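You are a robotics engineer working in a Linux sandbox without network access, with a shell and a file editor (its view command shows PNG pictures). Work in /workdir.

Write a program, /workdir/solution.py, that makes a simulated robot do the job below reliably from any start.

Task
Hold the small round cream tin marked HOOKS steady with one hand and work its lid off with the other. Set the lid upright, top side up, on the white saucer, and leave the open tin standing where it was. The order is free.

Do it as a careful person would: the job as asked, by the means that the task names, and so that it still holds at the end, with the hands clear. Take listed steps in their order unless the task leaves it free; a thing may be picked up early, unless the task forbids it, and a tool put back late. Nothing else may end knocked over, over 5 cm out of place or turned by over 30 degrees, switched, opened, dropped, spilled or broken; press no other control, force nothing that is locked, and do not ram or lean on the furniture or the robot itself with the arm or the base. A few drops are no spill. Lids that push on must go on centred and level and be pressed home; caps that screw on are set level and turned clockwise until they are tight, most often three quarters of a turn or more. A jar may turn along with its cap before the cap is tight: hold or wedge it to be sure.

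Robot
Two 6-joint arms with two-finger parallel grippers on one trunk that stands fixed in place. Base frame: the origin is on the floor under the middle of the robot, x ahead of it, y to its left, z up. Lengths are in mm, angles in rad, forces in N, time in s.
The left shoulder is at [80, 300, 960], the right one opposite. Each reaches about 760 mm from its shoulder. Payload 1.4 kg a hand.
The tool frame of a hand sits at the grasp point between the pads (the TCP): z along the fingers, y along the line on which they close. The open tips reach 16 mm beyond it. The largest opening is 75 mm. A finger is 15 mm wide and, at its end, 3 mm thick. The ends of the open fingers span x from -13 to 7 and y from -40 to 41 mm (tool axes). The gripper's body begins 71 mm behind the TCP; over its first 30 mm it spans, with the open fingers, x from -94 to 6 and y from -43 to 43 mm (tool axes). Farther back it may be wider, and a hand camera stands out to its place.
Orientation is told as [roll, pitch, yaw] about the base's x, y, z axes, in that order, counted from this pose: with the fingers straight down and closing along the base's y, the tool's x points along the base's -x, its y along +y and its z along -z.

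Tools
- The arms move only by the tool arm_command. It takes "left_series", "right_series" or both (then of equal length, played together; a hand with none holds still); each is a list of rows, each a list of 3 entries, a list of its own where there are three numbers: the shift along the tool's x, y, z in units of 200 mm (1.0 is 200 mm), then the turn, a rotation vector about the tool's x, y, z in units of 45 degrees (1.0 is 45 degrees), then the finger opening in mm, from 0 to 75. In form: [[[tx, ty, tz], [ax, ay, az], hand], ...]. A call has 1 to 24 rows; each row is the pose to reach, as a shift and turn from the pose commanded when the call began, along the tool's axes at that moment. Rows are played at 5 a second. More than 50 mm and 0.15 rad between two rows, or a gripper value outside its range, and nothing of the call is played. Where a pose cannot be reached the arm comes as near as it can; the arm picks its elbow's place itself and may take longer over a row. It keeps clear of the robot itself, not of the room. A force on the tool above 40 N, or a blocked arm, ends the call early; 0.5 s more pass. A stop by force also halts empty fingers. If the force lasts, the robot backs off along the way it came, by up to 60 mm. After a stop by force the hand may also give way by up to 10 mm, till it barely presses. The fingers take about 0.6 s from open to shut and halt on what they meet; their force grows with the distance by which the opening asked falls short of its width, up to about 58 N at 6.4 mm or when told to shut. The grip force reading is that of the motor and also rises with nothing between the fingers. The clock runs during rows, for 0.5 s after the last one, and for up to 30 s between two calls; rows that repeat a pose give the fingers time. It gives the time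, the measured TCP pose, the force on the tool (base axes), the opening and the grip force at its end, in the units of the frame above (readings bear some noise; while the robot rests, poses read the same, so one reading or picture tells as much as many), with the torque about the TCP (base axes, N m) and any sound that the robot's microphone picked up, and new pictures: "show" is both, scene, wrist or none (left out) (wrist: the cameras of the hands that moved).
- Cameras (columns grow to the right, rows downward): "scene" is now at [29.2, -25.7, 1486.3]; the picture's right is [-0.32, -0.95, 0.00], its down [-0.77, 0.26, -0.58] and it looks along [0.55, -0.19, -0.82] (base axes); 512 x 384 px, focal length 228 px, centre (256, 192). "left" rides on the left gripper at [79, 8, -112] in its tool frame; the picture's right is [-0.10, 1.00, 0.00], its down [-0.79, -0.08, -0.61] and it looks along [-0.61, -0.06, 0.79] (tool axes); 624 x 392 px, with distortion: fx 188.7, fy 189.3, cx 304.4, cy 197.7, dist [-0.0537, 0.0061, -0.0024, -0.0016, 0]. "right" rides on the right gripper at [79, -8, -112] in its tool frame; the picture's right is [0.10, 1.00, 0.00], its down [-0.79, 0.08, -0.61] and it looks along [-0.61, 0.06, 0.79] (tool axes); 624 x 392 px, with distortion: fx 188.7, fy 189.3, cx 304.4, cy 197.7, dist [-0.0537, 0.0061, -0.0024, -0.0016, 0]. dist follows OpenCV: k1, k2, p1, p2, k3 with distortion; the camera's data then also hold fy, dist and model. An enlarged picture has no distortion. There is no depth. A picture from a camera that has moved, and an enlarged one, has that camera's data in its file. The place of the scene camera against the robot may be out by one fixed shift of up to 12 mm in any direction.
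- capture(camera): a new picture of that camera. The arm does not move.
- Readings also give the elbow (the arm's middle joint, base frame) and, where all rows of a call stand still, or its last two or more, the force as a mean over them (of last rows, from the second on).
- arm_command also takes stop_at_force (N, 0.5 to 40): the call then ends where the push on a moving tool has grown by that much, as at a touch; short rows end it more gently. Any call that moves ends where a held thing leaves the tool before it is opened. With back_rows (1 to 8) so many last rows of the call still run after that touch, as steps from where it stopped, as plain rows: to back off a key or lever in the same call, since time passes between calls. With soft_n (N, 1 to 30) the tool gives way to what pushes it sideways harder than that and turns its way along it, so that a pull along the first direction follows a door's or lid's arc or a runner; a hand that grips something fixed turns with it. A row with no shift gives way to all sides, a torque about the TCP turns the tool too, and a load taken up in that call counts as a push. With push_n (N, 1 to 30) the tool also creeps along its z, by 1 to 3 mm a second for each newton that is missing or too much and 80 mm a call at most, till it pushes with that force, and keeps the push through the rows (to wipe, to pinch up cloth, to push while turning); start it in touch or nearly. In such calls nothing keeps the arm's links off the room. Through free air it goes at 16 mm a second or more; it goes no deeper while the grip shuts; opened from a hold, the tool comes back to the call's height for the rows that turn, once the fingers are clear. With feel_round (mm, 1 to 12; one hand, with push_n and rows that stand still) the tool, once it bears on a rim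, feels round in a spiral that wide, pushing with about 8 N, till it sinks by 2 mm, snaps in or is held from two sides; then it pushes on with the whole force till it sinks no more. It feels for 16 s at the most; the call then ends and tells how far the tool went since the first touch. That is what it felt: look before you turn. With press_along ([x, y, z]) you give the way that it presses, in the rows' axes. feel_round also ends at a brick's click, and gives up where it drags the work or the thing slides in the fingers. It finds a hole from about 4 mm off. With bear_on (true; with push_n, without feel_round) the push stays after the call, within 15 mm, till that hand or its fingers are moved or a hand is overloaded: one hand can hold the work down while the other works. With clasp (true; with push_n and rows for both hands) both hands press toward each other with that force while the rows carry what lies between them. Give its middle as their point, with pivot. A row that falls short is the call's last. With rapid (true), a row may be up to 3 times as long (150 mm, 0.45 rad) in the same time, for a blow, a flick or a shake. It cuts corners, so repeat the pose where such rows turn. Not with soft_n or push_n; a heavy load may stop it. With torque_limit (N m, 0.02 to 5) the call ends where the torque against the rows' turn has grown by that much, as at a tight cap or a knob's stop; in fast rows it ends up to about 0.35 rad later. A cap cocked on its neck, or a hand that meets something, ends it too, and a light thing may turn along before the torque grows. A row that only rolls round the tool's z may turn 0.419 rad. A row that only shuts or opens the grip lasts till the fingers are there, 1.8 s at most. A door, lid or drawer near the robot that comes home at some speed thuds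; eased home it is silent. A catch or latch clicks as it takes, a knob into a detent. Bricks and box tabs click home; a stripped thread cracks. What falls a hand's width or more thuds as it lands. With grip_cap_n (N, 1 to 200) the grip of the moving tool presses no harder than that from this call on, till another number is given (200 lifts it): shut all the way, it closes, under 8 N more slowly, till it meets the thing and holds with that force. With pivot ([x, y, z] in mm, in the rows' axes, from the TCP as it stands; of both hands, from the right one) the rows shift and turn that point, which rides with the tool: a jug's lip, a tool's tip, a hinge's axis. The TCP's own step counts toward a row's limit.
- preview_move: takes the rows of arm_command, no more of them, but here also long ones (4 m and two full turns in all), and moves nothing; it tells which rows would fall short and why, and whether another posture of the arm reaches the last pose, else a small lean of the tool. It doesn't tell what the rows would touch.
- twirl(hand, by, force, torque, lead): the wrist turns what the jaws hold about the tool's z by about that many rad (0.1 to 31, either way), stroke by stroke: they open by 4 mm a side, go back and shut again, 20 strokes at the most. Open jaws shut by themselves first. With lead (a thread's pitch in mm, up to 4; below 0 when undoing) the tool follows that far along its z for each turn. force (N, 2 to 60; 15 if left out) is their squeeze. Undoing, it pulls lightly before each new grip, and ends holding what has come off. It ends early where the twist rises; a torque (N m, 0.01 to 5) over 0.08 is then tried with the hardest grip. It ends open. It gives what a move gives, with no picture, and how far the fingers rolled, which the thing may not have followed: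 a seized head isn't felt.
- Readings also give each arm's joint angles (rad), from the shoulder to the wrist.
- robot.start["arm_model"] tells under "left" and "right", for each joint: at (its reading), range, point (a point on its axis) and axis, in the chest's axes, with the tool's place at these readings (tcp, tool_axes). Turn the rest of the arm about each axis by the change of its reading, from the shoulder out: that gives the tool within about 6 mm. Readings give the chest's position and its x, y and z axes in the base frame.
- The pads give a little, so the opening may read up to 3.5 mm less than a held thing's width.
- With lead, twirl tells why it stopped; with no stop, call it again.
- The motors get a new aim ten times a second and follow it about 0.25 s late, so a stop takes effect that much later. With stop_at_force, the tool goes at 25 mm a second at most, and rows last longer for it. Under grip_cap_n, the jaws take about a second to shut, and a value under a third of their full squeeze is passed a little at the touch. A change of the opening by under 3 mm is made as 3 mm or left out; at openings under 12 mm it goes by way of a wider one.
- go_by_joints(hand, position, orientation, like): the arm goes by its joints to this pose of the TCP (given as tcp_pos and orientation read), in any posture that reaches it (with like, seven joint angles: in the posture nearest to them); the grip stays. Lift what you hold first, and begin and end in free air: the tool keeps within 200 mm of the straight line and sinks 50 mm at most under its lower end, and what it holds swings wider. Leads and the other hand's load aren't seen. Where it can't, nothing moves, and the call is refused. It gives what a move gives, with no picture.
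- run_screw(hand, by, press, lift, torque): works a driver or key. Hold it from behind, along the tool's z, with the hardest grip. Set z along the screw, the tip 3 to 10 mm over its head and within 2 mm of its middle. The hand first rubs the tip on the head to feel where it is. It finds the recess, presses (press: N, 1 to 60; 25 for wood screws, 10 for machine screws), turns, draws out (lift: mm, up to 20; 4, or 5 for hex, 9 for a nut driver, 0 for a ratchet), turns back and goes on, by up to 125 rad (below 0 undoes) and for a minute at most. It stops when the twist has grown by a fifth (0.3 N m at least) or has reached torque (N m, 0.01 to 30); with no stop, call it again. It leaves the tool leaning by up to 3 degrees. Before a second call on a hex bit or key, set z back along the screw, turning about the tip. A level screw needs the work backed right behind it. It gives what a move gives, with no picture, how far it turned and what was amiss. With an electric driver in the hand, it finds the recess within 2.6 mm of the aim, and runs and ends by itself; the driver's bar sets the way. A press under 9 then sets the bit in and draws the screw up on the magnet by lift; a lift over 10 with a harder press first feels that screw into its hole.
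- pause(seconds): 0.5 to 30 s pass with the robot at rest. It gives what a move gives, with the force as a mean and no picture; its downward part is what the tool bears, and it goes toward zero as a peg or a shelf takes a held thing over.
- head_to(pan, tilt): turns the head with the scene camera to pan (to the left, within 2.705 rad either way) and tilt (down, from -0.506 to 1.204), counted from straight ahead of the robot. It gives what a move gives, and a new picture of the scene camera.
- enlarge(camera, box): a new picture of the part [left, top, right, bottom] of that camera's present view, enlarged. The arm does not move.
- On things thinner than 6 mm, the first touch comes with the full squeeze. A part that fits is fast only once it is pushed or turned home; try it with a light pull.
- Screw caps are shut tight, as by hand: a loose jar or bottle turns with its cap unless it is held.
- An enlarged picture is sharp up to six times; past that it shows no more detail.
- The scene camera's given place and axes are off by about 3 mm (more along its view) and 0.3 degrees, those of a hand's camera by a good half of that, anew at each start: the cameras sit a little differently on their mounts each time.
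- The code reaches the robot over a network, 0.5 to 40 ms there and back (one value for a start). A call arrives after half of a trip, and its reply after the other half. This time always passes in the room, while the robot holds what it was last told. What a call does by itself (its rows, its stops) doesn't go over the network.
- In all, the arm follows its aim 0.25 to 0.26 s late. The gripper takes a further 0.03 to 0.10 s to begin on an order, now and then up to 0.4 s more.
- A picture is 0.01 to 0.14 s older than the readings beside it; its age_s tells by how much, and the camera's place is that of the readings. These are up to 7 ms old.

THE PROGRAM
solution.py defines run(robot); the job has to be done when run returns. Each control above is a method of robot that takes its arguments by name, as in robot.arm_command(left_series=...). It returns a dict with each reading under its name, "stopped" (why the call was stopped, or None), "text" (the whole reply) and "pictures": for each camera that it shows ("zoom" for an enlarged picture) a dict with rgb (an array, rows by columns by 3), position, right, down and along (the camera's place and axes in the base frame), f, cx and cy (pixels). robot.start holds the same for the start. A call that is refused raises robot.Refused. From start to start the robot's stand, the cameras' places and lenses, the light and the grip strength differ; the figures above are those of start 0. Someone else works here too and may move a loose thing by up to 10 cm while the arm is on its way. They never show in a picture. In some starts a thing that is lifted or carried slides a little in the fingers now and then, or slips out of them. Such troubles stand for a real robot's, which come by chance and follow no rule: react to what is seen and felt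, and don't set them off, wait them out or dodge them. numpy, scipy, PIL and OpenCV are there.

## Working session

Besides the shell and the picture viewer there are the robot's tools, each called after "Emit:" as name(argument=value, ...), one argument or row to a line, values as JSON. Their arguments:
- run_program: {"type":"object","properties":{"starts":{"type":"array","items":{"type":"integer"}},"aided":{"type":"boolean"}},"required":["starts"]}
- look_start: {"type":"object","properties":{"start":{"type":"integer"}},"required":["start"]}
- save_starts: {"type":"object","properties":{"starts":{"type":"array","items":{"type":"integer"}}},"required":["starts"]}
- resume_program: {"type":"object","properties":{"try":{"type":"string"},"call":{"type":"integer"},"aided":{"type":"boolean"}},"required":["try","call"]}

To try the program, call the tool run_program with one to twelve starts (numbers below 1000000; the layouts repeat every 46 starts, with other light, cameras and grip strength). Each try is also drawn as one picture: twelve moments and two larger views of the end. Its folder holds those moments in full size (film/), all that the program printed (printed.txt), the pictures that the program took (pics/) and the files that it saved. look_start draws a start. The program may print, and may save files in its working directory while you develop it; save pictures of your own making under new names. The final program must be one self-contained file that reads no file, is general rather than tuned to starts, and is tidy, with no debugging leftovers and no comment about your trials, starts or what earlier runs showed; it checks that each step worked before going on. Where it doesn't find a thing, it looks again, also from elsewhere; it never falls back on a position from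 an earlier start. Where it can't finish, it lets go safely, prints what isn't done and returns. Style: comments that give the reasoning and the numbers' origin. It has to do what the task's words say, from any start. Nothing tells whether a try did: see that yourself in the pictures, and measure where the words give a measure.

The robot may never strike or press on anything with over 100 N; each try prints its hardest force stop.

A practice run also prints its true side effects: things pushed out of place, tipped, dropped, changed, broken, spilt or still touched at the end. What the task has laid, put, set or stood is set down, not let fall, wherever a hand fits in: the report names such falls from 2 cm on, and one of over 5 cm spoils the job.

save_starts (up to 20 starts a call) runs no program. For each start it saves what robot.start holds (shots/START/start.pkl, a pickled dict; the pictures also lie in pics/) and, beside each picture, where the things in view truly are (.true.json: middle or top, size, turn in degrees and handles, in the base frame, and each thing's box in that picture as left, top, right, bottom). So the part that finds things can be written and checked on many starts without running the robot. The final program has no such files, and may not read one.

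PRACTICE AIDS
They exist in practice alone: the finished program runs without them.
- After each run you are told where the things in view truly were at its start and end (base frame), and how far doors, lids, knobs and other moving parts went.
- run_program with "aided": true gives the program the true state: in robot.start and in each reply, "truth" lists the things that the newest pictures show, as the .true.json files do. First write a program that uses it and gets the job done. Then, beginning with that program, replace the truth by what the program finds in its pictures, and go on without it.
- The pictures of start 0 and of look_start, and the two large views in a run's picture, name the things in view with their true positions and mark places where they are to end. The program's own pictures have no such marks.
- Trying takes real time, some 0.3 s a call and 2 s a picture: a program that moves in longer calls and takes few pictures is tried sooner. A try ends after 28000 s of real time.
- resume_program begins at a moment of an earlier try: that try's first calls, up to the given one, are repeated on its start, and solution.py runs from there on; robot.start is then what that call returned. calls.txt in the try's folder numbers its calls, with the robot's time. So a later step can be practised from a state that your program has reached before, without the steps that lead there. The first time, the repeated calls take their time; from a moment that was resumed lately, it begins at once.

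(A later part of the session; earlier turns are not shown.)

Emit:
run_program(
  starts=[60,63,64,65,66,67,68,69,70,71,72,73],
  aided=true,
)

```text
start 60: the program ran to its end; ended at 265 s after 288 calls; force stops 0; side effects: none; picture: runs/070_start60/film.png
truly, at the start (base frame, mm): tin middle [670.0, -50.0, 886.0], turned -90.0 degrees; pink-rimmed saucer middle [630.0, -250.0, 868.0], turned -90.0 degrees; tin lid middle [670.0, -50.0, 908.0], turned -90.0 degrees; marker pen middle [780.0, -360.0, 869.0], turned -82.0 degrees; contents card middle [805.0, -220.0, 860.0], turned -90.0 degrees; rabbit figurine middle [809.0, 421.0, 910.0], turned 160.0 degrees; wrapped bundle middle [830.0, 300.0, 888.0], turned -80.0 degrees
truly, at the end (base frame, mm): tin middle [673.0, -49.0, 886.0], turned -91.0 degrees; tin lid middle [634.0, -253.0, 875.0], turned -137.0 degrees; pink-rimmed saucer middle [630.0, -251.0, 868.0], turned -89.0 degrees; rabbit figurine middle [809.0, 421.0, 910.0], turned 160.0 degrees; marker pen middle [780.0, -360.0, 869.0], turned -82.0 degrees; teacup middle [811.0, 531.0, 891.0], turned 110.0 degrees; teacup middle [819.0, 629.0, 891.0], turned -70.0 degrees; hardware pouch middle [850.0, -518.0, 865.0]; wrapped bundle middle [830.0, 300.0, 888.0], turned -80.0 degrees; contents card middle [805.0, -220.0, 860.0], turned -90.0 degrees; packing tape roll middle [890.0, -370.0, 884.0], turned -90.0 degrees
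truly, parts that move: parcel scale tare key slides from 0 (shut) to 3 (open) mm: -0 at the start, -0 to -0 on the way, -0 at the end; label dial turns from 0 (shut) to 180 (open) degrees: 0 at the start, 0 to 0 on the way, 0 at the end; label printer print key slides from 0 (shut) to 3 (open) mm: -0 at the start, -0 to -0 on the way, -0 at the end; label printer switch turns from 0 (shut) to 50 (open) degrees: -0 at the start, -0 to -0 on the way, -0 at the end
pull 7 71.3 30.4
setback: a move ended early (stopped in row 5 (right hand): the held thing left the tool; the commanded pose is now the measured one)
setback: a move ended early (stopped in row 5 (right hand): the held thing left the tool; the commanded pose is now the measured one)
setback: a move ended early (stopped in row 5 (right hand): the held thing left the tool; the commanded pose is now the measured one)
done

start 63: the program ran to its end; ended at 168 s after 180 calls; force stops 0; side effects: none; picture: runs/070_start63/film.png
truly, at the start (base frame, mm): tin middle [670.0, -50.0, 886.0], turned -90.0 degrees; pink-rimmed saucer middle [630.0, -250.0, 868.0], turned -90.0 degrees; tin lid middle [670.0, -50.0, 908.0], turned -90.0 degrees; marker pen middle [780.0, -360.0, 869.0], turned -82.0 degrees; contents card middle [805.0, -220.0, 860.0], turned -90.0 degrees; rabbit figurine middle [809.0, 421.0, 910.0], turned 160.0 degrees; wrapped bundle middle [830.0, 300.0, 888.0], turned -80.0 degrees
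truly, at the end (base frame, mm): tin middle [675.0, -49.0, 886.0], turned -89.0 degrees; tin lid middle [629.0, -254.0, 875.0], turned -135.0 degrees; pink-rimmed saucer middle [630.0, -250.0, 868.0], turned -90.0 degrees; rabbit figurine middle [809.0, 421.0, 910.0], turned 160.0 degrees; marker pen middle [780.0, -360.0, 869.0], turned -82.0 degrees; teacup middle [811.0, 531.0, 891.0], turned 110.0 degrees; teacup middle [819.0, 629.0, 891.0], turned -70.0 degrees; hardware pouch middle [850.0, -518.0, 865.0]; wrapped bundle middle [830.0, 300.0, 888.0], turned -80.0 degrees; contents card middle [805.0, -220.0, 860.0], turned -90.0 degrees; packing tape roll middle [890.0, -370.0, 884.0], turned -90.0 degrees
truly, parts that move: parcel scale tare key slides from 0 (shut) to 3 (open) mm: -0 at the start, -0 to -0 on the way, -0 at the end; label dial turns from 0 (shut) to 180 (open) degrees: 0 at the start, 0 to 0 on the way, 0 at the end; label printer print key slides from 0 (shut) to 3 (open) mm: -0 at the start, -0 to -0 on the way, -0 at the end; label printer switch turns from 0 (shut) to 50 (open) degrees: -0 at the start, -0 to -0 on the way, -0 at the end
pull 6 71.5 50.4
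done

start 64: the program ran to its end; ended at 167 s after 178 calls; force stops 0; side effects: none; picture: runs/070_start64/film.png
truly, at the start (base frame, mm): tin middle [670.0, 0.0, 886.0], turned -90.0 degrees; pink-rimmed saucer middle [630.0, -200.0, 868.0], turned -90.0 degrees; marker pen middle [780.0, -310.0, 869.0], turned -82.0 degrees; tin lid middle [670.0, 0.0, 908.0], turned -90.0 degrees; contents card middle [805.0, -170.0, 860.0], turned -90.0 degrees; wrapped bundle middle [830.0, 350.0, 888.0], turned -80.0 degrees; rabbit figurine middle [809.0, 471.0, 910.0], turned 160.0 degrees
truly, at the end (base frame, mm): tin middle [674.0, 4.0, 886.0], turned -90.0 degrees; tin lid middle [628.0, -204.0, 875.0], turned -129.0 degrees; pink-rimmed saucer middle [630.0, -200.0, 868.0], turned -90.0 degrees; rabbit figurine middle [809.0, 471.0, 910.0], turned 160.0 degrees; marker pen middle [780.0, -310.0, 869.0], turned -82.0 degrees; teacup middle [811.0, 581.0, 891.0], turned 110.0 degrees; wrapped bundle middle [830.0, 350.0, 888.0], turned -80.0 degrees; hardware pouch middle [850.0, -468.0, 865.0]; teacup middle [819.0, 679.0, 891.0], turned -70.0 degrees
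truly, parts that move: label dial turns from 0 (shut) to 180 (open) degrees: 0 at the start, 0 to 0 on the way, 0 at the end; label printer print key slides from 0 (shut) to 3 (open) mm: -0 at the start, -0 to -0 on the way, -0 at the end; label printer switch turns from 0 (shut) to 50 (open) degrees: -0 at the start, -0 to -0 on the way, -0 at the end; parcel scale tare key slides from 0 (shut) to 3 (open) mm: -0 at the start, -0 to -0 on the way, -0 at the end
pull 6 71.1 46.4
done

start 65: the program ran to its end; ended at 181 s after 188 calls; force stops 0; side effects: none; picture: runs/070_start65/film.png
truly, at the start (base frame, mm): tin middle [670.0, -100.0, 886.0], turned -90.0 degrees; pink-rimmed saucer middle [630.0, -300.0, 868.0], turned -90.0 degrees; tin lid middle [670.0, -100.0, 908.0], turned -90.0 degrees; marker pen middle [780.0, -410.0, 869.0], turned -82.0 degrees; contents card middle [805.0, -270.0, 860.0], turned -90.0 degrees; rabbit figurine middle [809.0, 371.0, 910.0], turned 160.0 degrees; rubber stamp middle [790.0, -120.0, 898.0], turned -90.0 degrees; wrapped bundle middle [830.0, 250.0, 888.0], turned -80.0 degrees
truly, at the end (base frame, mm): tin middle [671.0, -97.0, 886.0], turned -90.0 degrees; tin lid middle [626.0, -302.0, 875.0], turned -142.0 degrees; pink-rimmed saucer middle [630.0, -300.0, 868.0], turned -90.0 degrees; marker pen middle [780.0, -410.0, 869.0], turned -82.0 degrees; teacup middle [811.0, 481.0, 891.0], turned 110.0 degrees; rabbit figurine middle [809.0, 371.0, 910.0], turned 160.0 degrees; teacup middle [819.0, 579.0, 891.0], turned -70.0 degrees; hardware pouch middle [850.0, -568.0, 865.0]; contents card middle [805.0, -270.0, 860.0], turned -90.0 degrees; wrapped bundle middle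 [830.0, 250.0, 888.0], turned -80.0 degrees; packing tape roll middle [890.0, -420.0, 884.0], turned -90.0 degrees
truly, parts that move: parcel scale tare key slides from 0 (shut) to 3 (open) mm: -0 at the start, -0 to -0 on the way, -0 at the end; label dial turns from 0 (shut) to 180 (open) degrees: 0 at the start, 0 to 0 on the way, 0 at the end; label printer print key slides from 0 (shut) to 3 (open) mm: -0 at the start, -0 to -0 on the way, -0 at the end; label printer switch turns from 0 (shut) to 50 (open) degrees: -0 at the start, -0 to -0 on the way, -0 at the end
regrip right CLOSED_TIN 73.1 3
pull 7 71.4 45.6
done

start 66: the program ran to its end; ended at 169 s after 176 calls; force stops 0; side effects: none; picture: runs/070_start66/film.png
truly, at the start (base frame, mm): tin middle [670.0, -50.0, 886.0], turned -90.0 degrees; pink-rimmed saucer middle [630.0, -250.0, 868.0], turned -90.0 degrees; tin lid middle [670.0, -50.0, 908.0], turned -90.0 degrees; marker pen middle [780.0, -360.0, 869.0], turned -82.0 degrees; contents card middle [805.0, -220.0, 860.0], turned -90.0 degrees; rabbit figurine middle [809.0, 421.0, 910.0], turned 160.0 degrees; wrapped bundle middle [830.0, 300.0, 888.0], turned -80.0 degrees
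truly, at the end (base frame, mm): tin middle [666.0, -50.0, 886.0], turned -91.0 degrees; tin lid middle [629.0, -253.0, 875.0], turned -132.0 degrees; pink-rimmed saucer middle [630.0, -250.0, 868.0], turned -90.0 degrees; marker pen middle [780.0, -360.0, 869.0], turned -82.0 degrees; rabbit figurine middle [809.0, 421.0, 910.0], turned 160.0 degrees; teacup middle [811.0, 531.0, 891.0], turned 110.0 degrees; teacup middle [819.0, 629.0, 891.0], turned -70.0 degrees; hardware pouch middle [850.0, -518.0, 865.0]; wrapped bundle middle [830.0, 300.0, 888.0], turned -80.0 degrees; contents card middle [805.0, -220.0, 860.0], turned -90.0 degrees; packing tape roll middle [890.0, -370.0, 884.0], turned -90.0 degrees
truly, parts that move: parcel scale tare key slides from 0 (shut) to 3 (open) mm: -0 at the start, -0 to -0 on the way, -0 at the end; label dial turns from 0 (shut) to 180 (open) degrees: 0 at the start, 0 to 0 on the way, 0 at the end; label printer switch turns from 0 (shut) to 50 (open) degrees: -0 at the start, -0 to -0 on the way, -0 at the end; label printer print key slides from 0 (shut) to 3 (open) mm: -0 at the start, -0 to -0 on the way, -0 at the end
pull 6 71.3 45.8
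done

start 67: the program ran to its end; ended at 167 s after 173 calls; force stops 0; side effects: none; picture: runs/070_start67/film.png
truly, at the start (base frame, mm): tin middle [670.0, 0.0, 886.0], turned -90.0 degrees; pink-rimmed saucer middle [630.0, -200.0, 868.0], turned -90.0 degrees; marker pen middle [780.0, -310.0, 869.0], turned -82.0 degrees; tin lid middle [670.0, 0.0, 908.0], turned -90.0 degrees; contents card middle [805.0, -170.0, 860.0], turned -90.0 degrees; wrapped bundle middle [830.0, 350.0, 888.0], turned -80.0 degrees; rabbit figurine middle [809.0, 471.0, 910.0], turned 160.0 degrees
truly, at the end (base frame, mm): tin middle [670.0, 4.0, 886.0], turned -91.0 degrees; tin lid middle [627.0, -204.0, 875.0], turned -129.0 degrees; pink-rimmed saucer middle [629.0, -201.0, 868.0], turned -88.0 degrees; rabbit figurine middle [809.0, 471.0, 910.0], turned 160.0 degrees; teacup middle [811.0, 581.0, 891.0], turned 110.0 degrees; marker pen middle [780.0, -310.0, 869.0], turned -82.0 degrees; wrapped bundle middle [830.0, 350.0, 888.0], turned -80.0 degrees; hardware pouch middle [850.0, -468.0, 865.0]; teacup middle [819.0, 679.0, 891.0], turned -70.0 degrees
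truly, parts that move: parcel scale tare key slides from 0 (shut) to 3 (open) mm: -0 at the start, -0 to -0 on the way, -0 at the end; label dial turns from 0 (shut) to 180 (open) degrees: 0 at the start, 0 to 0 on the way, 0 at the end; label printer print key slides from 0 (shut) to 3 (open) mm: -0 at the start, -0 to -0 on the way, -0 at the end; label printer switch turns from 0 (shut) to 50 (open) degrees: -0 at the start, -0 to -0 on the way, -0 at the end
pull 7 71.8 49.3
done

start 68: the program ran to its end; ended at 259 s after 277 calls; force stops 0; side effects: none; picture: runs/070_start68/film.png
truly, at the start (base frame, mm): tin middle [670.0, -100.0, 886.0], turned -90.0 degrees; pink-rimmed saucer middle [630.0, -300.0, 868.0], turned -90.0 degrees; tin lid middle [670.0, -100.0, 908.0], turned -90.0 degrees; marker pen middle [780.0, -410.0, 869.0], turned -82.0 degrees; contents card middle [805.0, -270.0, 860.0], turned -90.0 degrees; rabbit figurine middle [809.0, 371.0, 910.0], turned 160.0 degrees; rubber stamp middle [790.0, -120.0, 898.0], turned -90.0 degrees; wrapped bundle middle [830.0, 250.0, 888.0], turned -80.0 degrees
truly, at the end (base frame, mm): tin middle [676.0, -100.0, 886.0], turned -90.0 degrees; tin lid middle [630.0, -299.0, 874.0], turned -137.0 degrees; pink-rimmed saucer middle [630.0, -300.0, 868.0], turned -90.0 degrees; marker pen middle [780.0, -410.0, 869.0], turned -82.0 degrees; teacup middle [811.0, 481.0, 891.0], turned 110.0 degrees; rabbit figurine middle [809.0, 371.0, 910.0], turned 160.0 degrees; teacup middle [819.0, 579.0, 891.0], turned -70.0 degrees; hardware pouch middle [850.0, -568.0, 865.0]; contents card middle [805.0, -270.0, 860.0], turned -90.0 degrees; packing tape roll middle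 [890.0, -420.0, 884.0], turned -90.0 degrees; wrapped bundle middle [830.0, 250.0, 888.0], turned -80.0 degrees
truly, parts that move: parcel scale tare key slides from 0 (shut) to 3 (open) mm: -0 at the start, -0 to -0 on the way, -0 at the end; label dial turns from 0 (shut) to 180 (open) degrees: 0 at the start, 0 to 0 on the way, 0 at the end; label printer print key slides from 0 (shut) to 3 (open) mm: -0 at the start, -0 to -0 on the way, -0 at the end; label printer switch turns from 0 (shut) to 50 (open) degrees: -0 at the start, -0 to -0 on the way, -0 at the end
pull 7 71.8 45.0
setback: a move ended early (stopped in row 1 (right hand): the held thing left the tool; the commanded pose is now the measured one)
setback: a move ended early (stopped in row 1 (right hand): the held thing left the tool; the commanded pose is now the measured one)
setback: a move ended early (stopped in row 11 (right hand): the held thing left the tool; the commanded pose is now the measured one)
done

start 69: the program ran to its end; ended at 170 s after 178 calls; force stops 0; side effects: none; picture: runs/070_start69/film.png
truly, at the start (base frame, mm): tin middle [670.0, -50.0, 886.0], turned -90.0 degrees; pink-rimmed saucer middle [630.0, -250.0, 868.0], turned -90.0 degrees; tin lid middle [670.0, -50.0, 908.0], turned -90.0 degrees; marker pen middle [780.0, -360.0, 869.0], turned -82.0 degrees; contents card middle [805.0, -220.0, 860.0], turned -90.0 degrees; rabbit figurine middle [809.0, 421.0, 910.0], turned 160.0 degrees; wrapped bundle middle [830.0, 300.0, 888.0], turned -80.0 degrees
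truly, at the end (base frame, mm): tin middle [674.0, -47.0, 886.0], turned -89.0 degrees; tin lid middle [628.0, -253.0, 875.0], turned -135.0 degrees; pink-rimmed saucer middle [630.0, -250.0, 868.0], turned -89.0 degrees; marker pen middle [780.0, -360.0, 869.0], turned -82.0 degrees; rabbit figurine middle [809.0, 421.0, 910.0], turned 160.0 degrees; teacup middle [811.0, 531.0, 891.0], turned 110.0 degrees; teacup middle [819.0, 629.0, 891.0], turned -70.0 degrees; hardware pouch middle [850.0, -518.0, 865.0]; wrapped bundle middle [830.0, 300.0, 888.0], turned -80.0 degrees; contents card middle [805.0, -220.0, 860.0], turned -90.0 degrees; packing tape roll middle [890.0, -370.0, 884.0], turned -90.0 degrees
truly, parts that move: parcel scale tare key slides from 0 (shut) to 3 (open) mm: -0 at the start, -0 to -0 on the way, -0 at the end; label dial turns from 0 (shut) to 180 (open) degrees: 0 at the start, 0 to 0 on the way, 0 at the end; label printer print key slides from 0 (shut) to 3 (open) mm: -0 at the start, -0 to -0 on the way, -0 at the end; label printer switch turns from 0 (shut) to 50 (open) degrees: -0 at the start, -0 to -0 on the way, -0 at the end
pull 8 71.6 50.3
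done

start 70: the program ran to its end; ended at 170 s after 176 calls; force stops 0; side effects: none; picture: runs/070_start70/film.png
truly, at the start (base frame, mm): tin middle [670.0, 0.0, 886.0], turned -90.0 degrees; pink-rimmed saucer middle [630.0, -200.0, 868.0], turned -90.0 degrees; marker pen middle [780.0, -310.0, 869.0], turned -82.0 degrees; tin lid middle [670.0, 0.0, 908.0], turned -90.0 degrees; contents card middle [805.0, -170.0, 860.0], turned -90.0 degrees; wrapped bundle middle [830.0, 350.0, 888.0], turned -80.0 degrees; rabbit figurine middle [809.0, 471.0, 910.0], turned 160.0 degrees
truly, at the end (base frame, mm): tin middle [673.0, 3.0, 886.0], turned -91.0 degrees; tin lid middle [625.0, -202.0, 875.0], turned -128.0 degrees; pink-rimmed saucer middle [630.0, -200.0, 868.0], turned -90.0 degrees; rabbit figurine middle [809.0, 471.0, 910.0], turned 160.0 degrees; teacup middle [811.0, 581.0, 891.0], turned 110.0 degrees; marker pen middle [780.0, -310.0, 869.0], turned -82.0 degrees; wrapped bundle middle [830.0, 350.0, 888.0], turned -80.0 degrees; hardware pouch middle [850.0, -468.0, 865.0]; teacup middle [819.0, 679.0, 891.0], turned -70.0 degrees
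truly, parts that move: parcel scale tare key slides from 0 (shut) to 3 (open) mm: -0 at the start, -0 to -0 on the way, -0 at the end; label dial turns from 0 (shut) to 180 (open) degrees: 0 at the start, 0 to 0 on the way, 0 at the end; label printer print key slides from 0 (shut) to 3 (open) mm: -0 at the start, -0 to -0 on the way, -0 at the end; label printer switch turns from 0 (shut) to 50 (open) degrees: -0 at the start, -0 to -0 on the way, -0 at the end
pull 7 71.8 49.5
done

start 71: the program ran to its end; ended at 167 s after 177 calls; force stops 0; side effects: none; picture: runs/070_start71/film.png
truly, at the start (base frame, mm): tin middle [670.0, -100.0, 886.0], turned -90.0 degrees; pink-rimmed saucer middle [630.0, -300.0, 868.0], turned -90.0 degrees; tin lid middle [670.0, -100.0, 908.0], turned -90.0 degrees; marker pen middle [780.0, -410.0, 869.0], turned -82.0 degrees; contents card middle [805.0, -270.0, 860.0], turned -90.0 degrees; rabbit figurine middle [809.0, 371.0, 910.0], turned 160.0 degrees; rubber stamp middle [790.0, -120.0, 898.0], turned -90.0 degrees; wrapped bundle middle [830.0, 250.0, 888.0], turned -80.0 degrees
truly, at the end (base frame, mm): tin middle [672.0, -100.0, 886.0], turned -91.0 degrees; tin lid middle [631.0, -304.0, 875.0], turned -145.0 degrees; pink-rimmed saucer middle [630.0, -301.0, 868.0], turned -89.0 degrees; marker pen middle [780.0, -410.0, 869.0], turned -82.0 degrees; teacup middle [811.0, 481.0, 891.0], turned 110.0 degrees; rabbit figurine middle [809.0, 371.0, 910.0], turned 160.0 degrees; teacup middle [819.0, 579.0, 891.0], turned -70.0 degrees; hardware pouch middle [850.0, -568.0, 865.0]; contents card middle [805.0, -270.0, 860.0], turned -90.0 degrees; wrapped bundle middle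 [830.0, 250.0, 888.0], turned -80.0 degrees; packing tape roll middle [890.0, -420.0, 884.0], turned -90.0 degrees
truly, parts that move: parcel scale tare key slides from 0 (shut) to 3 (open) mm: -0 at the start, -0 to -0 on the way, -0 at the end; label dial turns from 0 (shut) to 180 (open) degrees: 0 at the start, 0 to 0 on the way, 0 at the end; label printer print key slides from 0 (shut) to 3 (open) mm: -0 at the start, -0 to -0 on the way, -0 at the end; label printer switch turns from 0 (shut) to 50 (open) degrees: -0 at the start, -0 to -0 on the way, -0 at the end
pull 6 71.8 52.6
done

start 72: the program ran to its end; ended at 169 s after 179 calls; force stops 0; side effects: none; picture: runs/070_start72/film.png
truly, at the start (base frame, mm): tin middle [670.0, -50.0, 886.0], turned -90.0 degrees; pink-rimmed saucer middle [630.0, -250.0, 868.0], turned -90.0 degrees; tin lid middle [670.0, -50.0, 908.0], turned -90.0 degrees; marker pen middle [780.0, -360.0, 869.0], turned -82.0 degrees; contents card middle [805.0, -220.0, 860.0], turned -90.0 degrees; rabbit figurine middle [809.0, 421.0, 910.0], turned 160.0 degrees; wrapped bundle middle [830.0, 300.0, 888.0], turned -80.0 degrees
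truly, at the end (base frame, mm): tin middle [673.0, -49.0, 886.0], turned -91.0 degrees; tin lid middle [627.0, -250.0, 874.0], turned -132.0 degrees; pink-rimmed saucer middle [629.0, -251.0, 868.0], turned -89.0 degrees; rabbit figurine middle [809.0, 421.0, 910.0], turned 160.0 degrees; marker pen middle [780.0, -360.0, 869.0], turned -82.0 degrees; teacup middle [811.0, 531.0, 891.0], turned 110.0 degrees; teacup middle [819.0, 629.0, 891.0], turned -70.0 degrees; hardware pouch middle [850.0, -518.0, 865.0]; wrapped bundle middle [830.0, 300.0, 888.0], turned -80.0 degrees; contents card middle [805.0, -220.0, 860.0], turned -90.0 degrees; packing tape roll middle [890.0, -370.0, 884.0], turned -90.0 degrees
truly, parts that move: parcel scale tare key slides from 0 (shut) to 3 (open) mm: -0 at the start, -0 to -0 on the way, -0 at the end; label dial turns from 0 (shut) to 180 (open) degrees: 0 at the start, 0 to 0 on the way, 0 at the end; label printer print key slides from 0 (shut) to 3 (open) mm: -0 at the start, -0 to -0 on the way, -0 at the end
pull 7 71.8 52.9
done

start 73: the program ran to its end; ended at 188 s after 200 calls; force stops 0; side effects: none; picture: runs/070_start73/film.png
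truly, at the start (base frame, mm): tin middle [670.0, -100.0, 886.0], turned -90.0 degrees; pink-rimmed saucer middle [630.0, -300.0, 868.0], turned -90.0 degrees; tin lid middle [670.0, -100.0, 908.0], turned -90.0 degrees; marker pen middle [780.0, -410.0, 869.0], turned -82.0 degrees; contents card middle [805.0, -270.0, 860.0], turned -90.0 degrees; rabbit figurine middle [809.0, 371.0, 910.0], turned 160.0 degrees; rubber stamp middle [790.0, -120.0, 898.0], turned -90.0 degrees; wrapped bundle middle [830.0, 250.0, 888.0], turned -80.0 degrees
truly, at the end (base frame, mm): tin middle [679.0, -98.0, 886.0], turned -92.0 degrees; tin lid middle [626.0, -301.0, 875.0], turned -140.0 degrees; pink-rimmed saucer middle [630.0, -300.0, 868.0], turned -90.0 degrees; marker pen middle [780.0, -410.0, 869.0], turned -82.0 degrees; teacup middle [811.0, 481.0, 891.0], turned 110.0 degrees; rabbit figurine middle [809.0, 371.0, 910.0], turned 160.0 degrees; teacup middle [819.0, 579.0, 891.0], turned -70.0 degrees; hardware pouch middle [850.0, -568.0, 865.0]; contents card middle [805.0, -270.0, 860.0], turned -90.0 degrees; wrapped bundle middle [830.0, 250.0, 888.0], turned -80.0 degrees; packing tape roll middle [890.0, -420.0, 884.0], turned -90.0 degrees
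truly, parts that move: parcel scale tare key slides from 0 (shut) to 3 (open) mm: -0 at the start, -0 to -0 on the way, -0 at the end; label dial turns from 0 (shut) to 180 (open) degrees: 0 at the start, 0 to 0 on the way, 0 at the end; label printer print key slides from 0 (shut) to 3 (open) mm: -0 at the start, -0 to -0 on the way, -0 at the end; label printer switch turns from 0 (shut) to 50 (open) degrees: -0 at the start, -0 to -0 on the way, -0 at the end
regrip right CLOSED_TIN 71.6 3
pull 7 71.6 43.4
done
```

```bash
cd /workdir && wc -l sol.py dbg.py && sed -n 1,330p sol.py
```

```text
  773 sol.py
   79 dbg.py
  852 total
from collections import namedtuple

import cv2
import numpy as np
from scipy.optimize import least_squares, minimize
from scipy.spatial.transform import Rotation

UP = np.array([0.0, 0.0, 1.0])
BENCH_Z = 860.0
BENCH_MIDDLE = np.array([640.0, -100.0, BENCH_Z])
BENCH_HALF = (160, 340, 20)
WORK_SPOT = np.array([535.0, 20.0, BENCH_Z])

CREAM = ((0.15, -0.7), (1.0, -0.14))
WHITE = ((0.15, -0.7), (1.0, -0.27))
DARK = ((-1.5, -0.7), (0.2, -0.14))
Shape = namedtuple('Shape', 'name walls tone')
CLOSED_TIN = Shape('tin', ((35.5, 0, 42), (39, 42, 55)), CREAM)
TIN_TOP = Shape('tin', ((39, 55, 55),), CREAM)
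OPEN_TIN = Shape('open tin', ((35.5, 0, 51),), DARK)
LID = Shape('lid', ((39, 0, 13),), CREAM)
SAUCER = Shape('saucer', ((70, 11.5, 15),), WHITE)
LID_SEAT = 42
SAUCER_WELL = 10

OPEN = 75.0
Seen = namedtuple('Seen', 'foot axis')
Grip = namedtuple('Grip', 'shape short height pitch flipped facing period shut forces least best')
PINCH_TIN = Grip(CLOSED_TIN, 10.7, 47, 29, False, 0, 360 / 14, 66, (6, 25), 69, None)
PULL_LID = PINCH_TIN._replace(short=10.7, height=45.5, pitch=40, shut=60, forces=(6, 25, 200), best=72.35)
PINCH_LID = PINCH_TIN._replace(shape=LID, short=11.5, height=8, pitch=40, forces=(4, 12, 25))
CARRY_BODY = Grip(OPEN_TIN, -5, 43, 29, False, 22.5, 45, 55, (25,), 63, None)
HOLD_BODY = Grip(CLOSED_TIN, 2.5, 14, 50, True, 22.5, 45, 55, (25, 200), 63, None)
Stance = namedtuple('Stance', 'hand grip azimuth')
HOLDER = Stance('left', HOLD_BODY, -91)
PULLER = Stance('right', PULL_LID, 69)
WORK_LABEL = 18
HANDS = ('left', 'right')
CLOSE = (12, 12, 12)
ASKEW = 0.33

FINGER_OUTLINE = np.array([[6, 43.6, 0], [6, 40.7, 16], [6, 37.8, 16], [-5, 37.8, 16], [-19.3, 37.8, 0]])
FRICTION = np.array([3, 8, 7, 6, 3.5, 2]) * 1e-3


class Setback(Exception):
    """A step did not work; the job goes on from a fresh look."""


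# ---------------------------------------------------------------- geometry

def unit(v):
    return v / np.linalg.norm(v, axis=-1, keepdims=True)


def turn(vector):
    return Rotation.from_rotvec(vector).as_matrix()


def turn_vector(matrix):
    return Rotation.from_matrix(matrix).as_rotvec()


def heading(azimuth):
    return np.array([np.cos(np.radians(azimuth)), np.sin(np.radians(azimuth)), 0.0])


def tool_axes(azimuth, pitch, flipped=False):
    z = heading(azimuth) * np.cos(np.radians(pitch)) - UP * np.sin(np.radians(pitch))
    y = heading(azimuth + (-90 if flipped else 90))
    return np.column_stack([np.cross(y, z), y, z])


def grip_pose(stance, thing, back=0, up=0):
    grip = stance.grip
    lean = turn(np.cross(UP, thing.axis))
    steeper = max(-np.degrees(thing.axis @ heading(stance.azimuth)) - 7, 0)
    axes = lean @ tool_axes(stance.azimuth, grip.pitch + steeper, grip.flipped)
    corner = [6, 0, 16] if grip.flipped else [-5, 0, 16]
    offset = (grip.height + up) * UP - (grip.short + back) * heading(stance.azimuth)
    return thing.foot + lean @ offset - axes @ corner, axes


def apart(a, b):
    return np.linalg.norm((a - b)[..., :2], axis=-1)


# ------------------------------------------------------------------ vision

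def project(picture, points):
    d = points - picture['position']
    across = np.stack([d @ picture['right'], d @ picture['down']], -1)
    return picture['f'] * across / (d @ picture['along'])[..., None] + [picture['cx'], picture['cy']]


def pixel_size(picture, point):
    return (point - picture['position']) @ picture['along'] / picture['f']


def sample(image, uv):
    grid = (uv - 0.5).astype(np.float32).reshape(-1, uv.shape[-2], 2)
    values = cv2.remap(image, grid[..., 0], grid[..., 1], cv2.INTER_LINEAR, borderMode=cv2.BORDER_REPLICATE)
    return values.reshape(uv.shape[:-1] + image.shape[2:])


def normals(picture, points, tangents):
    uv = project(picture, points)
    return uv, unit(project(picture, points + 0.1 * tangents) - uv)[..., ::-1] * [-1, 1]


def outline(picture, shape, foot, axis, n=24):
    walls = shape.walls
    foot = foot[..., None, :]
    to_eye = picture['position'] - foot
    eye_height = to_eye @ axis
    toward = to_eye - eye_height[..., None] * axis
    distance = np.linalg.norm(toward, axis=-1)
    toward = toward / distance[..., None]
    aside = np.cross(axis, toward)
    points, tangents = [], []

    def add(radius, z, angle, upright=False):
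        c, s = np.cos(angle)[..., None], np.sin(angle)[..., None]
        points.append(foot + radius * (c * toward + s * aside) + np.asarray(z)[..., None] * axis)
        tangents.append(np.broadcast_to(axis, points[-1].shape) if upright else c * aside - s * toward)

    for (radius, low, high), above in zip(walls, walls[1:] + (None,)):
        if high == low:
            continue
        limit = np.arccos(np.minimum(radius / distance, 0.99))
        add(radius, low, limit * np.linspace(-0.9, 0.9, n))
        if above:
            high = high - np.maximum(eye_height - high, 0) / distance * np.sqrt(above[0] ** 2 - radius ** 2)
        count = max(3, n * (walls[0][2] - low) // 70)
        for side in (-1, 1):
            add(radius, low + (high - low) * np.arange(1, count + 1) / (count + 1), side * limit + np.zeros(count), True)
    add(walls[-1][0], walls[-1][2], (np.arange(2 * n) + 0.5) * np.pi / n)
    return normals(picture, np.concatenate(points, -2), np.concatenate(tangents, -2))


def colours(picture, blur):
    log = np.log(cv2.GaussianBlur(picture['rgb'].astype(np.float32), (0, 0), blur) + 12)
    return np.dstack([log.mean(2), 4 * (log[..., 0] - log[..., 1]), 2 * (log[..., 1] - log[..., 2])])


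def edge_maps(picture, blur):
    image = colours(picture, blur)
    gx, gy = (cv2.Sobel(image, -1, dx, 1 - dx) * blur / 8 for dx in (1, 0))
    strength = np.stack([np.linalg.norm(gx * np.cos(a) + gy * np.sin(a), axis=2) for a in np.arange(12) * np.pi / 12])
    strength = np.maximum(strength - 1.5 * np.roll(strength, 6, 0), 0)
    return np.pad(strength / (strength + 0.03), ((0, 0), (1, 1), (1, 1)))


def top_tone(picture, shape, feet, axis):
    log = np.log(cv2.GaussianBlur(picture['rgb'].astype(np.float32), (0, 0), 1.5) + 12)
    tones = np.dstack([log.mean(2), log[..., 0] - log[..., 2]])
    wood = tones[tones[..., 1] > np.median(tones[..., 1])]
    radius, _, top = shape.walls[-1]
    ring = np.array([np.cross(axis, heading(angle)) for angle in range(0, 360, 30)])
    face = sample(tones, project(picture, feet[:, None] + top * axis + 0.75 * radius * ring))
    return np.median(face, 1) - np.median(wood, 0)


def tilted(shape, seen, tilt):
    first = unit(np.cross(seen.axis, heading(0)))
    axis = unit(seen.axis + tilt[0] * first + tilt[1] * np.cross(seen.axis, first))
    return Seen(seen.foot + shape.walls[-1][2] / 2 * (seen.axis - axis), axis)


def search(picture, shape, near, half, lean, by_colour, avoid=None):
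    pixel = pixel_size(picture, near.foot)
    grain = max(1.2 * pixel, 1.0)
    maps = edge_maps(picture, grain / pixel)

    def score(feet, axis):
        uv, normal = outline(picture, shape, feet, axis, 12)
        direction = np.round(np.arctan2(normal[..., 1], normal[..., 0]) * 12 / np.pi).astype(int) % 12
        pixels = np.clip(uv + 1, 0, np.array(maps.shape[:0:-1]) - 1).astype(int)
        return maps[direction, pixels[..., 1], pixels[..., 0]].mean(1)

    ray = near.foot - picture['position']
    across = unit(np.cross(ray, picture['down']))
    frame = np.array([across, np.cross(unit(ray), across), unit(ray)])
    steps = 1.5 * grain, 1.5 * grain, 0.035 * np.linalg.norm(ray)
    ranges = [np.arange(-(e // s), e // s + 1) * s for e, s in zip(np.abs(frame) @ half, steps)]
    offsets = np.stack(np.meshgrid(*ranges), -1).reshape(-1, 3) @ frame
    feet = near.foot + offsets[(np.abs(offsets) <= half).all(1)]
    if avoid is not None:
        feet = feet[apart(feet, avoid) > 60]
    scores = np.concatenate([score(part, near.axis) for part in np.array_split(feet, len(feet) // 4000 + 1)])
    feet = feet[np.argsort(-scores)[:3000]]
    if by_colour:
        tone = top_tone(picture, shape, feet, near.axis)
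        feet = feet[((tone > shape.tone[0]) & (tone < shape.tone[1])).all(1)]
    if len(feet) == 0:
        return near, 0.0
    angles = np.linspace(-lean, lean, 5) if lean > 0.01 else [0]
    trials = [tilted(shape, Seen(feet, near.axis), (a, b)) for a in angles for b in angles]
    scores = np.array([score(*trial) for trial in trials])
    trial, foot = np.unravel_index(scores.argmax(), scores.shape)
    return Seen(trials[trial].foot[foot], trials[trial].axis), scores.max()


def refine(picture, shape, guess, lean):
    pixel = pixel_size(picture, guess.foot)
    blur = max(0.8, 0.3 / pixel)
    image = colours(picture, blur)

    def pose(x):
        return tilted(shape, Seen(guess.foot + x[:3], guess.axis), x[3:])

    x = np.zeros(5)
    for width in (4, 3, 2, 1.3, 1):
        window = max(width / pixel, 2.0)
        shifts, step = np.linspace(-1.5 * window, 1.5 * window, 41, retstep=True)
        uv, normal = outline(picture, shape, *pose(x))
        lines = uv[:, None] + shifts[:, None] * normal[:, None]
        beside = max(0.5, 0.5 / pixel) * normal[:, None, ::-1] * [1, -1]
        profile = np.mean([sample(image, lines + k * beside) for k in range(-2, 3)], 0)
        slope = np.linalg.norm(np.gradient(profile, axis=1), axis=2) / step
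        peak = (slope[:, 1:-1] >= slope[:, 2:]) & (slope[:, 1:-1] >= slope[:, :-2])
        merit = np.sqrt(slope[:, 1:-1]) * peak * np.exp(-0.85 * (shifts[1:-1] / window) ** 2)
        best = merit.argmax(1) + 1
        before, top, after = (slope[np.arange(len(uv)), best + k] for k in (-1, 0, 1))
        found = shifts[best] + step * (before - after) / 2 / np.minimum(before - 2 * top + after, -1e-9)
        edges = uv + found[:, None] * normal
        inside = ((uv > 2) & (uv < np.array(image.shape[1::-1]) - 2)).all(1)
        finger = profile[..., 0].min(1) < np.median(profile[:, 20, 0]) - 0.75
        weight = top * blur / (top * blur + 0.012) * (merit.max(1) > 0) * inside * ~finger
        scatter = max(0.25 * width, 0.4 * pixel)

        def misses(x):
            return ((outline(picture, shape, *pose(x))[0] - edges) * normal).sum(1) * pixel

        def cost(x):
            miss = misses(x) / scatter
            return np.r_[weight * np.sign(miss) * np.sqrt(np.log1p(miss ** 2)), x[3:] / lean]

        x = least_squares(cost, x, x_scale=[1, 1, 1, 0.02, 0.02], max_nfev=15).x
    return pose(x), np.mean((np.abs(misses(x)) < max(0.5, 0.8 * pixel)) & (weight > 0.4))


def label_azimuth(picture, tin, azimuth):
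    angles = azimuth + np.arange(-58, 58.1, 0.5)
    wall = np.array([[z * UP - 35.5 * heading(angle) for angle in angles] for z in range(10, 31)])
    grey = sample(picture['rgb'].mean(2), project(picture, tin.foot + wall @ turn(np.cross(UP, tin.axis)).T))
    ink = angles[grey.min(0) < 0.5 * grey.max(0)]
    if len(ink) < 20:
        return None
    return ink[-1] - 43.6 if ink[0] + ink[-1] < 2 * azimuth else ink[0] + 43.6


def upside_down(picture, lid):
    away = unit(np.cross(np.cross(lid.axis, lid.foot - picture['position']), lid.axis))
    strip = np.arange(35)[:, None, None] * away + np.arange(-6, 7, 2)[:, None] * np.cross(lid.axis, away)
    grey = sample(picture['rgb'].mean(2), project(picture, lid.foot + 13 * lid.axis + strip)).mean(1)
    return grey[24:].min() < 0.75 * np.median(grey[:15])


def finger_shift(picture, position, axes):
    red = np.log(cv2.GaussianBlur(picture['rgb'][..., 0].astype(np.float32), (0, 0), 1.5) + 12)
    sides = np.diff(FINGER_OUTLINE, axis=0)
    points = np.concatenate([FINGER_OUTLINE[:-1] + t * sides for t in np.linspace(0.1, 0.9, 8)])
    tangents = np.tile(sides, (8, 1))
    points = position + np.r_[points, points * [1, -1, 1]] @ axes.T
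    normal = normals(picture, points, np.r_[tangents, tangents * [-1, 1, -1]] @ axes.T)[1]

    def contrast(shift):
        uv = project(picture, points + (shift @ axes.T)[..., None, :])
        return (sample(red, uv + 2 * normal) - sample(red, uv - 2 * normal)).mean(-1)

    grid = np.stack(np.meshgrid(*[np.arange(-8, 8.1, 0.8)] * 3), -1).reshape(-1, 3)
    start = grid[contrast(grid).argmax()]
    simplex = start + np.r_[np.zeros((1, 3)), 0.5 * np.eye(3)]
    best = minimize(lambda s: -contrast(s), start, method='Nelder-Mead', options={'initial_simplex': simplex, 'xatol': 0.02})
    return best.x if -best.fun > 0.3 else np.zeros(3)


# ------------------------------------------------------------------- robot

class Rig:
    def __init__(self, robot):
        self.robot = robot
        self.reading = robot.start
        self.aim = {hand: self.pose(hand) for hand in HANDS}
        self.opening = {hand: OPEN for hand in HANDS}
        self.mount = {}
        for hand in HANDS:
            position, axes = self.pose(hand)
            camera = dict(robot.start['pictures'][hand])
            camera['position'] = camera['position'] - position
            camera.update({key: axes.T @ camera[key] for key in ('position', 'right', 'down', 'along')})
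            self.mount[hand] = camera
        self.camera_error = {hand: np.zeros(3) for hand in HANDS}
        self.head = self.last_picture = robot.start['pictures']['scene']

    def pose(self, hand):
        axes = Rotation.from_euler('xyz', self.reading[hand + '_orientation']).as_matrix() @ np.diag([-1.0, 1, -1])
        return np.array(self.reading[hand + '_tcp_pos']), axes

    def width(self, hand):
        return self.reading[hand + '_gripper_width']

    def gripping(self, hand):
        return self.opening[hand] < OPEN and self.reading[hand + '_grasp_force'] > 6

    def bears_down(self, hand):
        return self.pose(hand)[0][2] - self.aim[hand][0][2] > 24

    def joints(self, hand):
        return np.array(self.reading[hand + '_joint angles'])

    def kinematics(self, hand, joints):
        model = self.robot.start['arm_model'][hand]
        axes, origin = np.eye(3), np.array(self.reading['chest position'])
        hinges, points = [], []
        for hinge, point, at, angle in zip(model['axis'], model['point'], model['at'], joints):
            if any(hinge):
                hinges.append(axes @ hinge)
                points.append(axes @ point + origin)
                axes = axes @ turn(np.array(hinge) * (angle - at))
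                origin = points[-1] - axes @ point
        tcp = axes @ model['tcp'] + origin
        jacobian = np.vstack([np.cross(hinges, tcp - np.array(points)).T, np.array(hinges).T])
        return tcp, axes @ np.array(model['tool_axes']).T, jacobian

    def reaches(self, hand, position, axes):
        model = self.robot.start['arm_model'][hand]
        limits = np.array(model['range'])
        free = limits[:, 1] > limits[:, 0]
```

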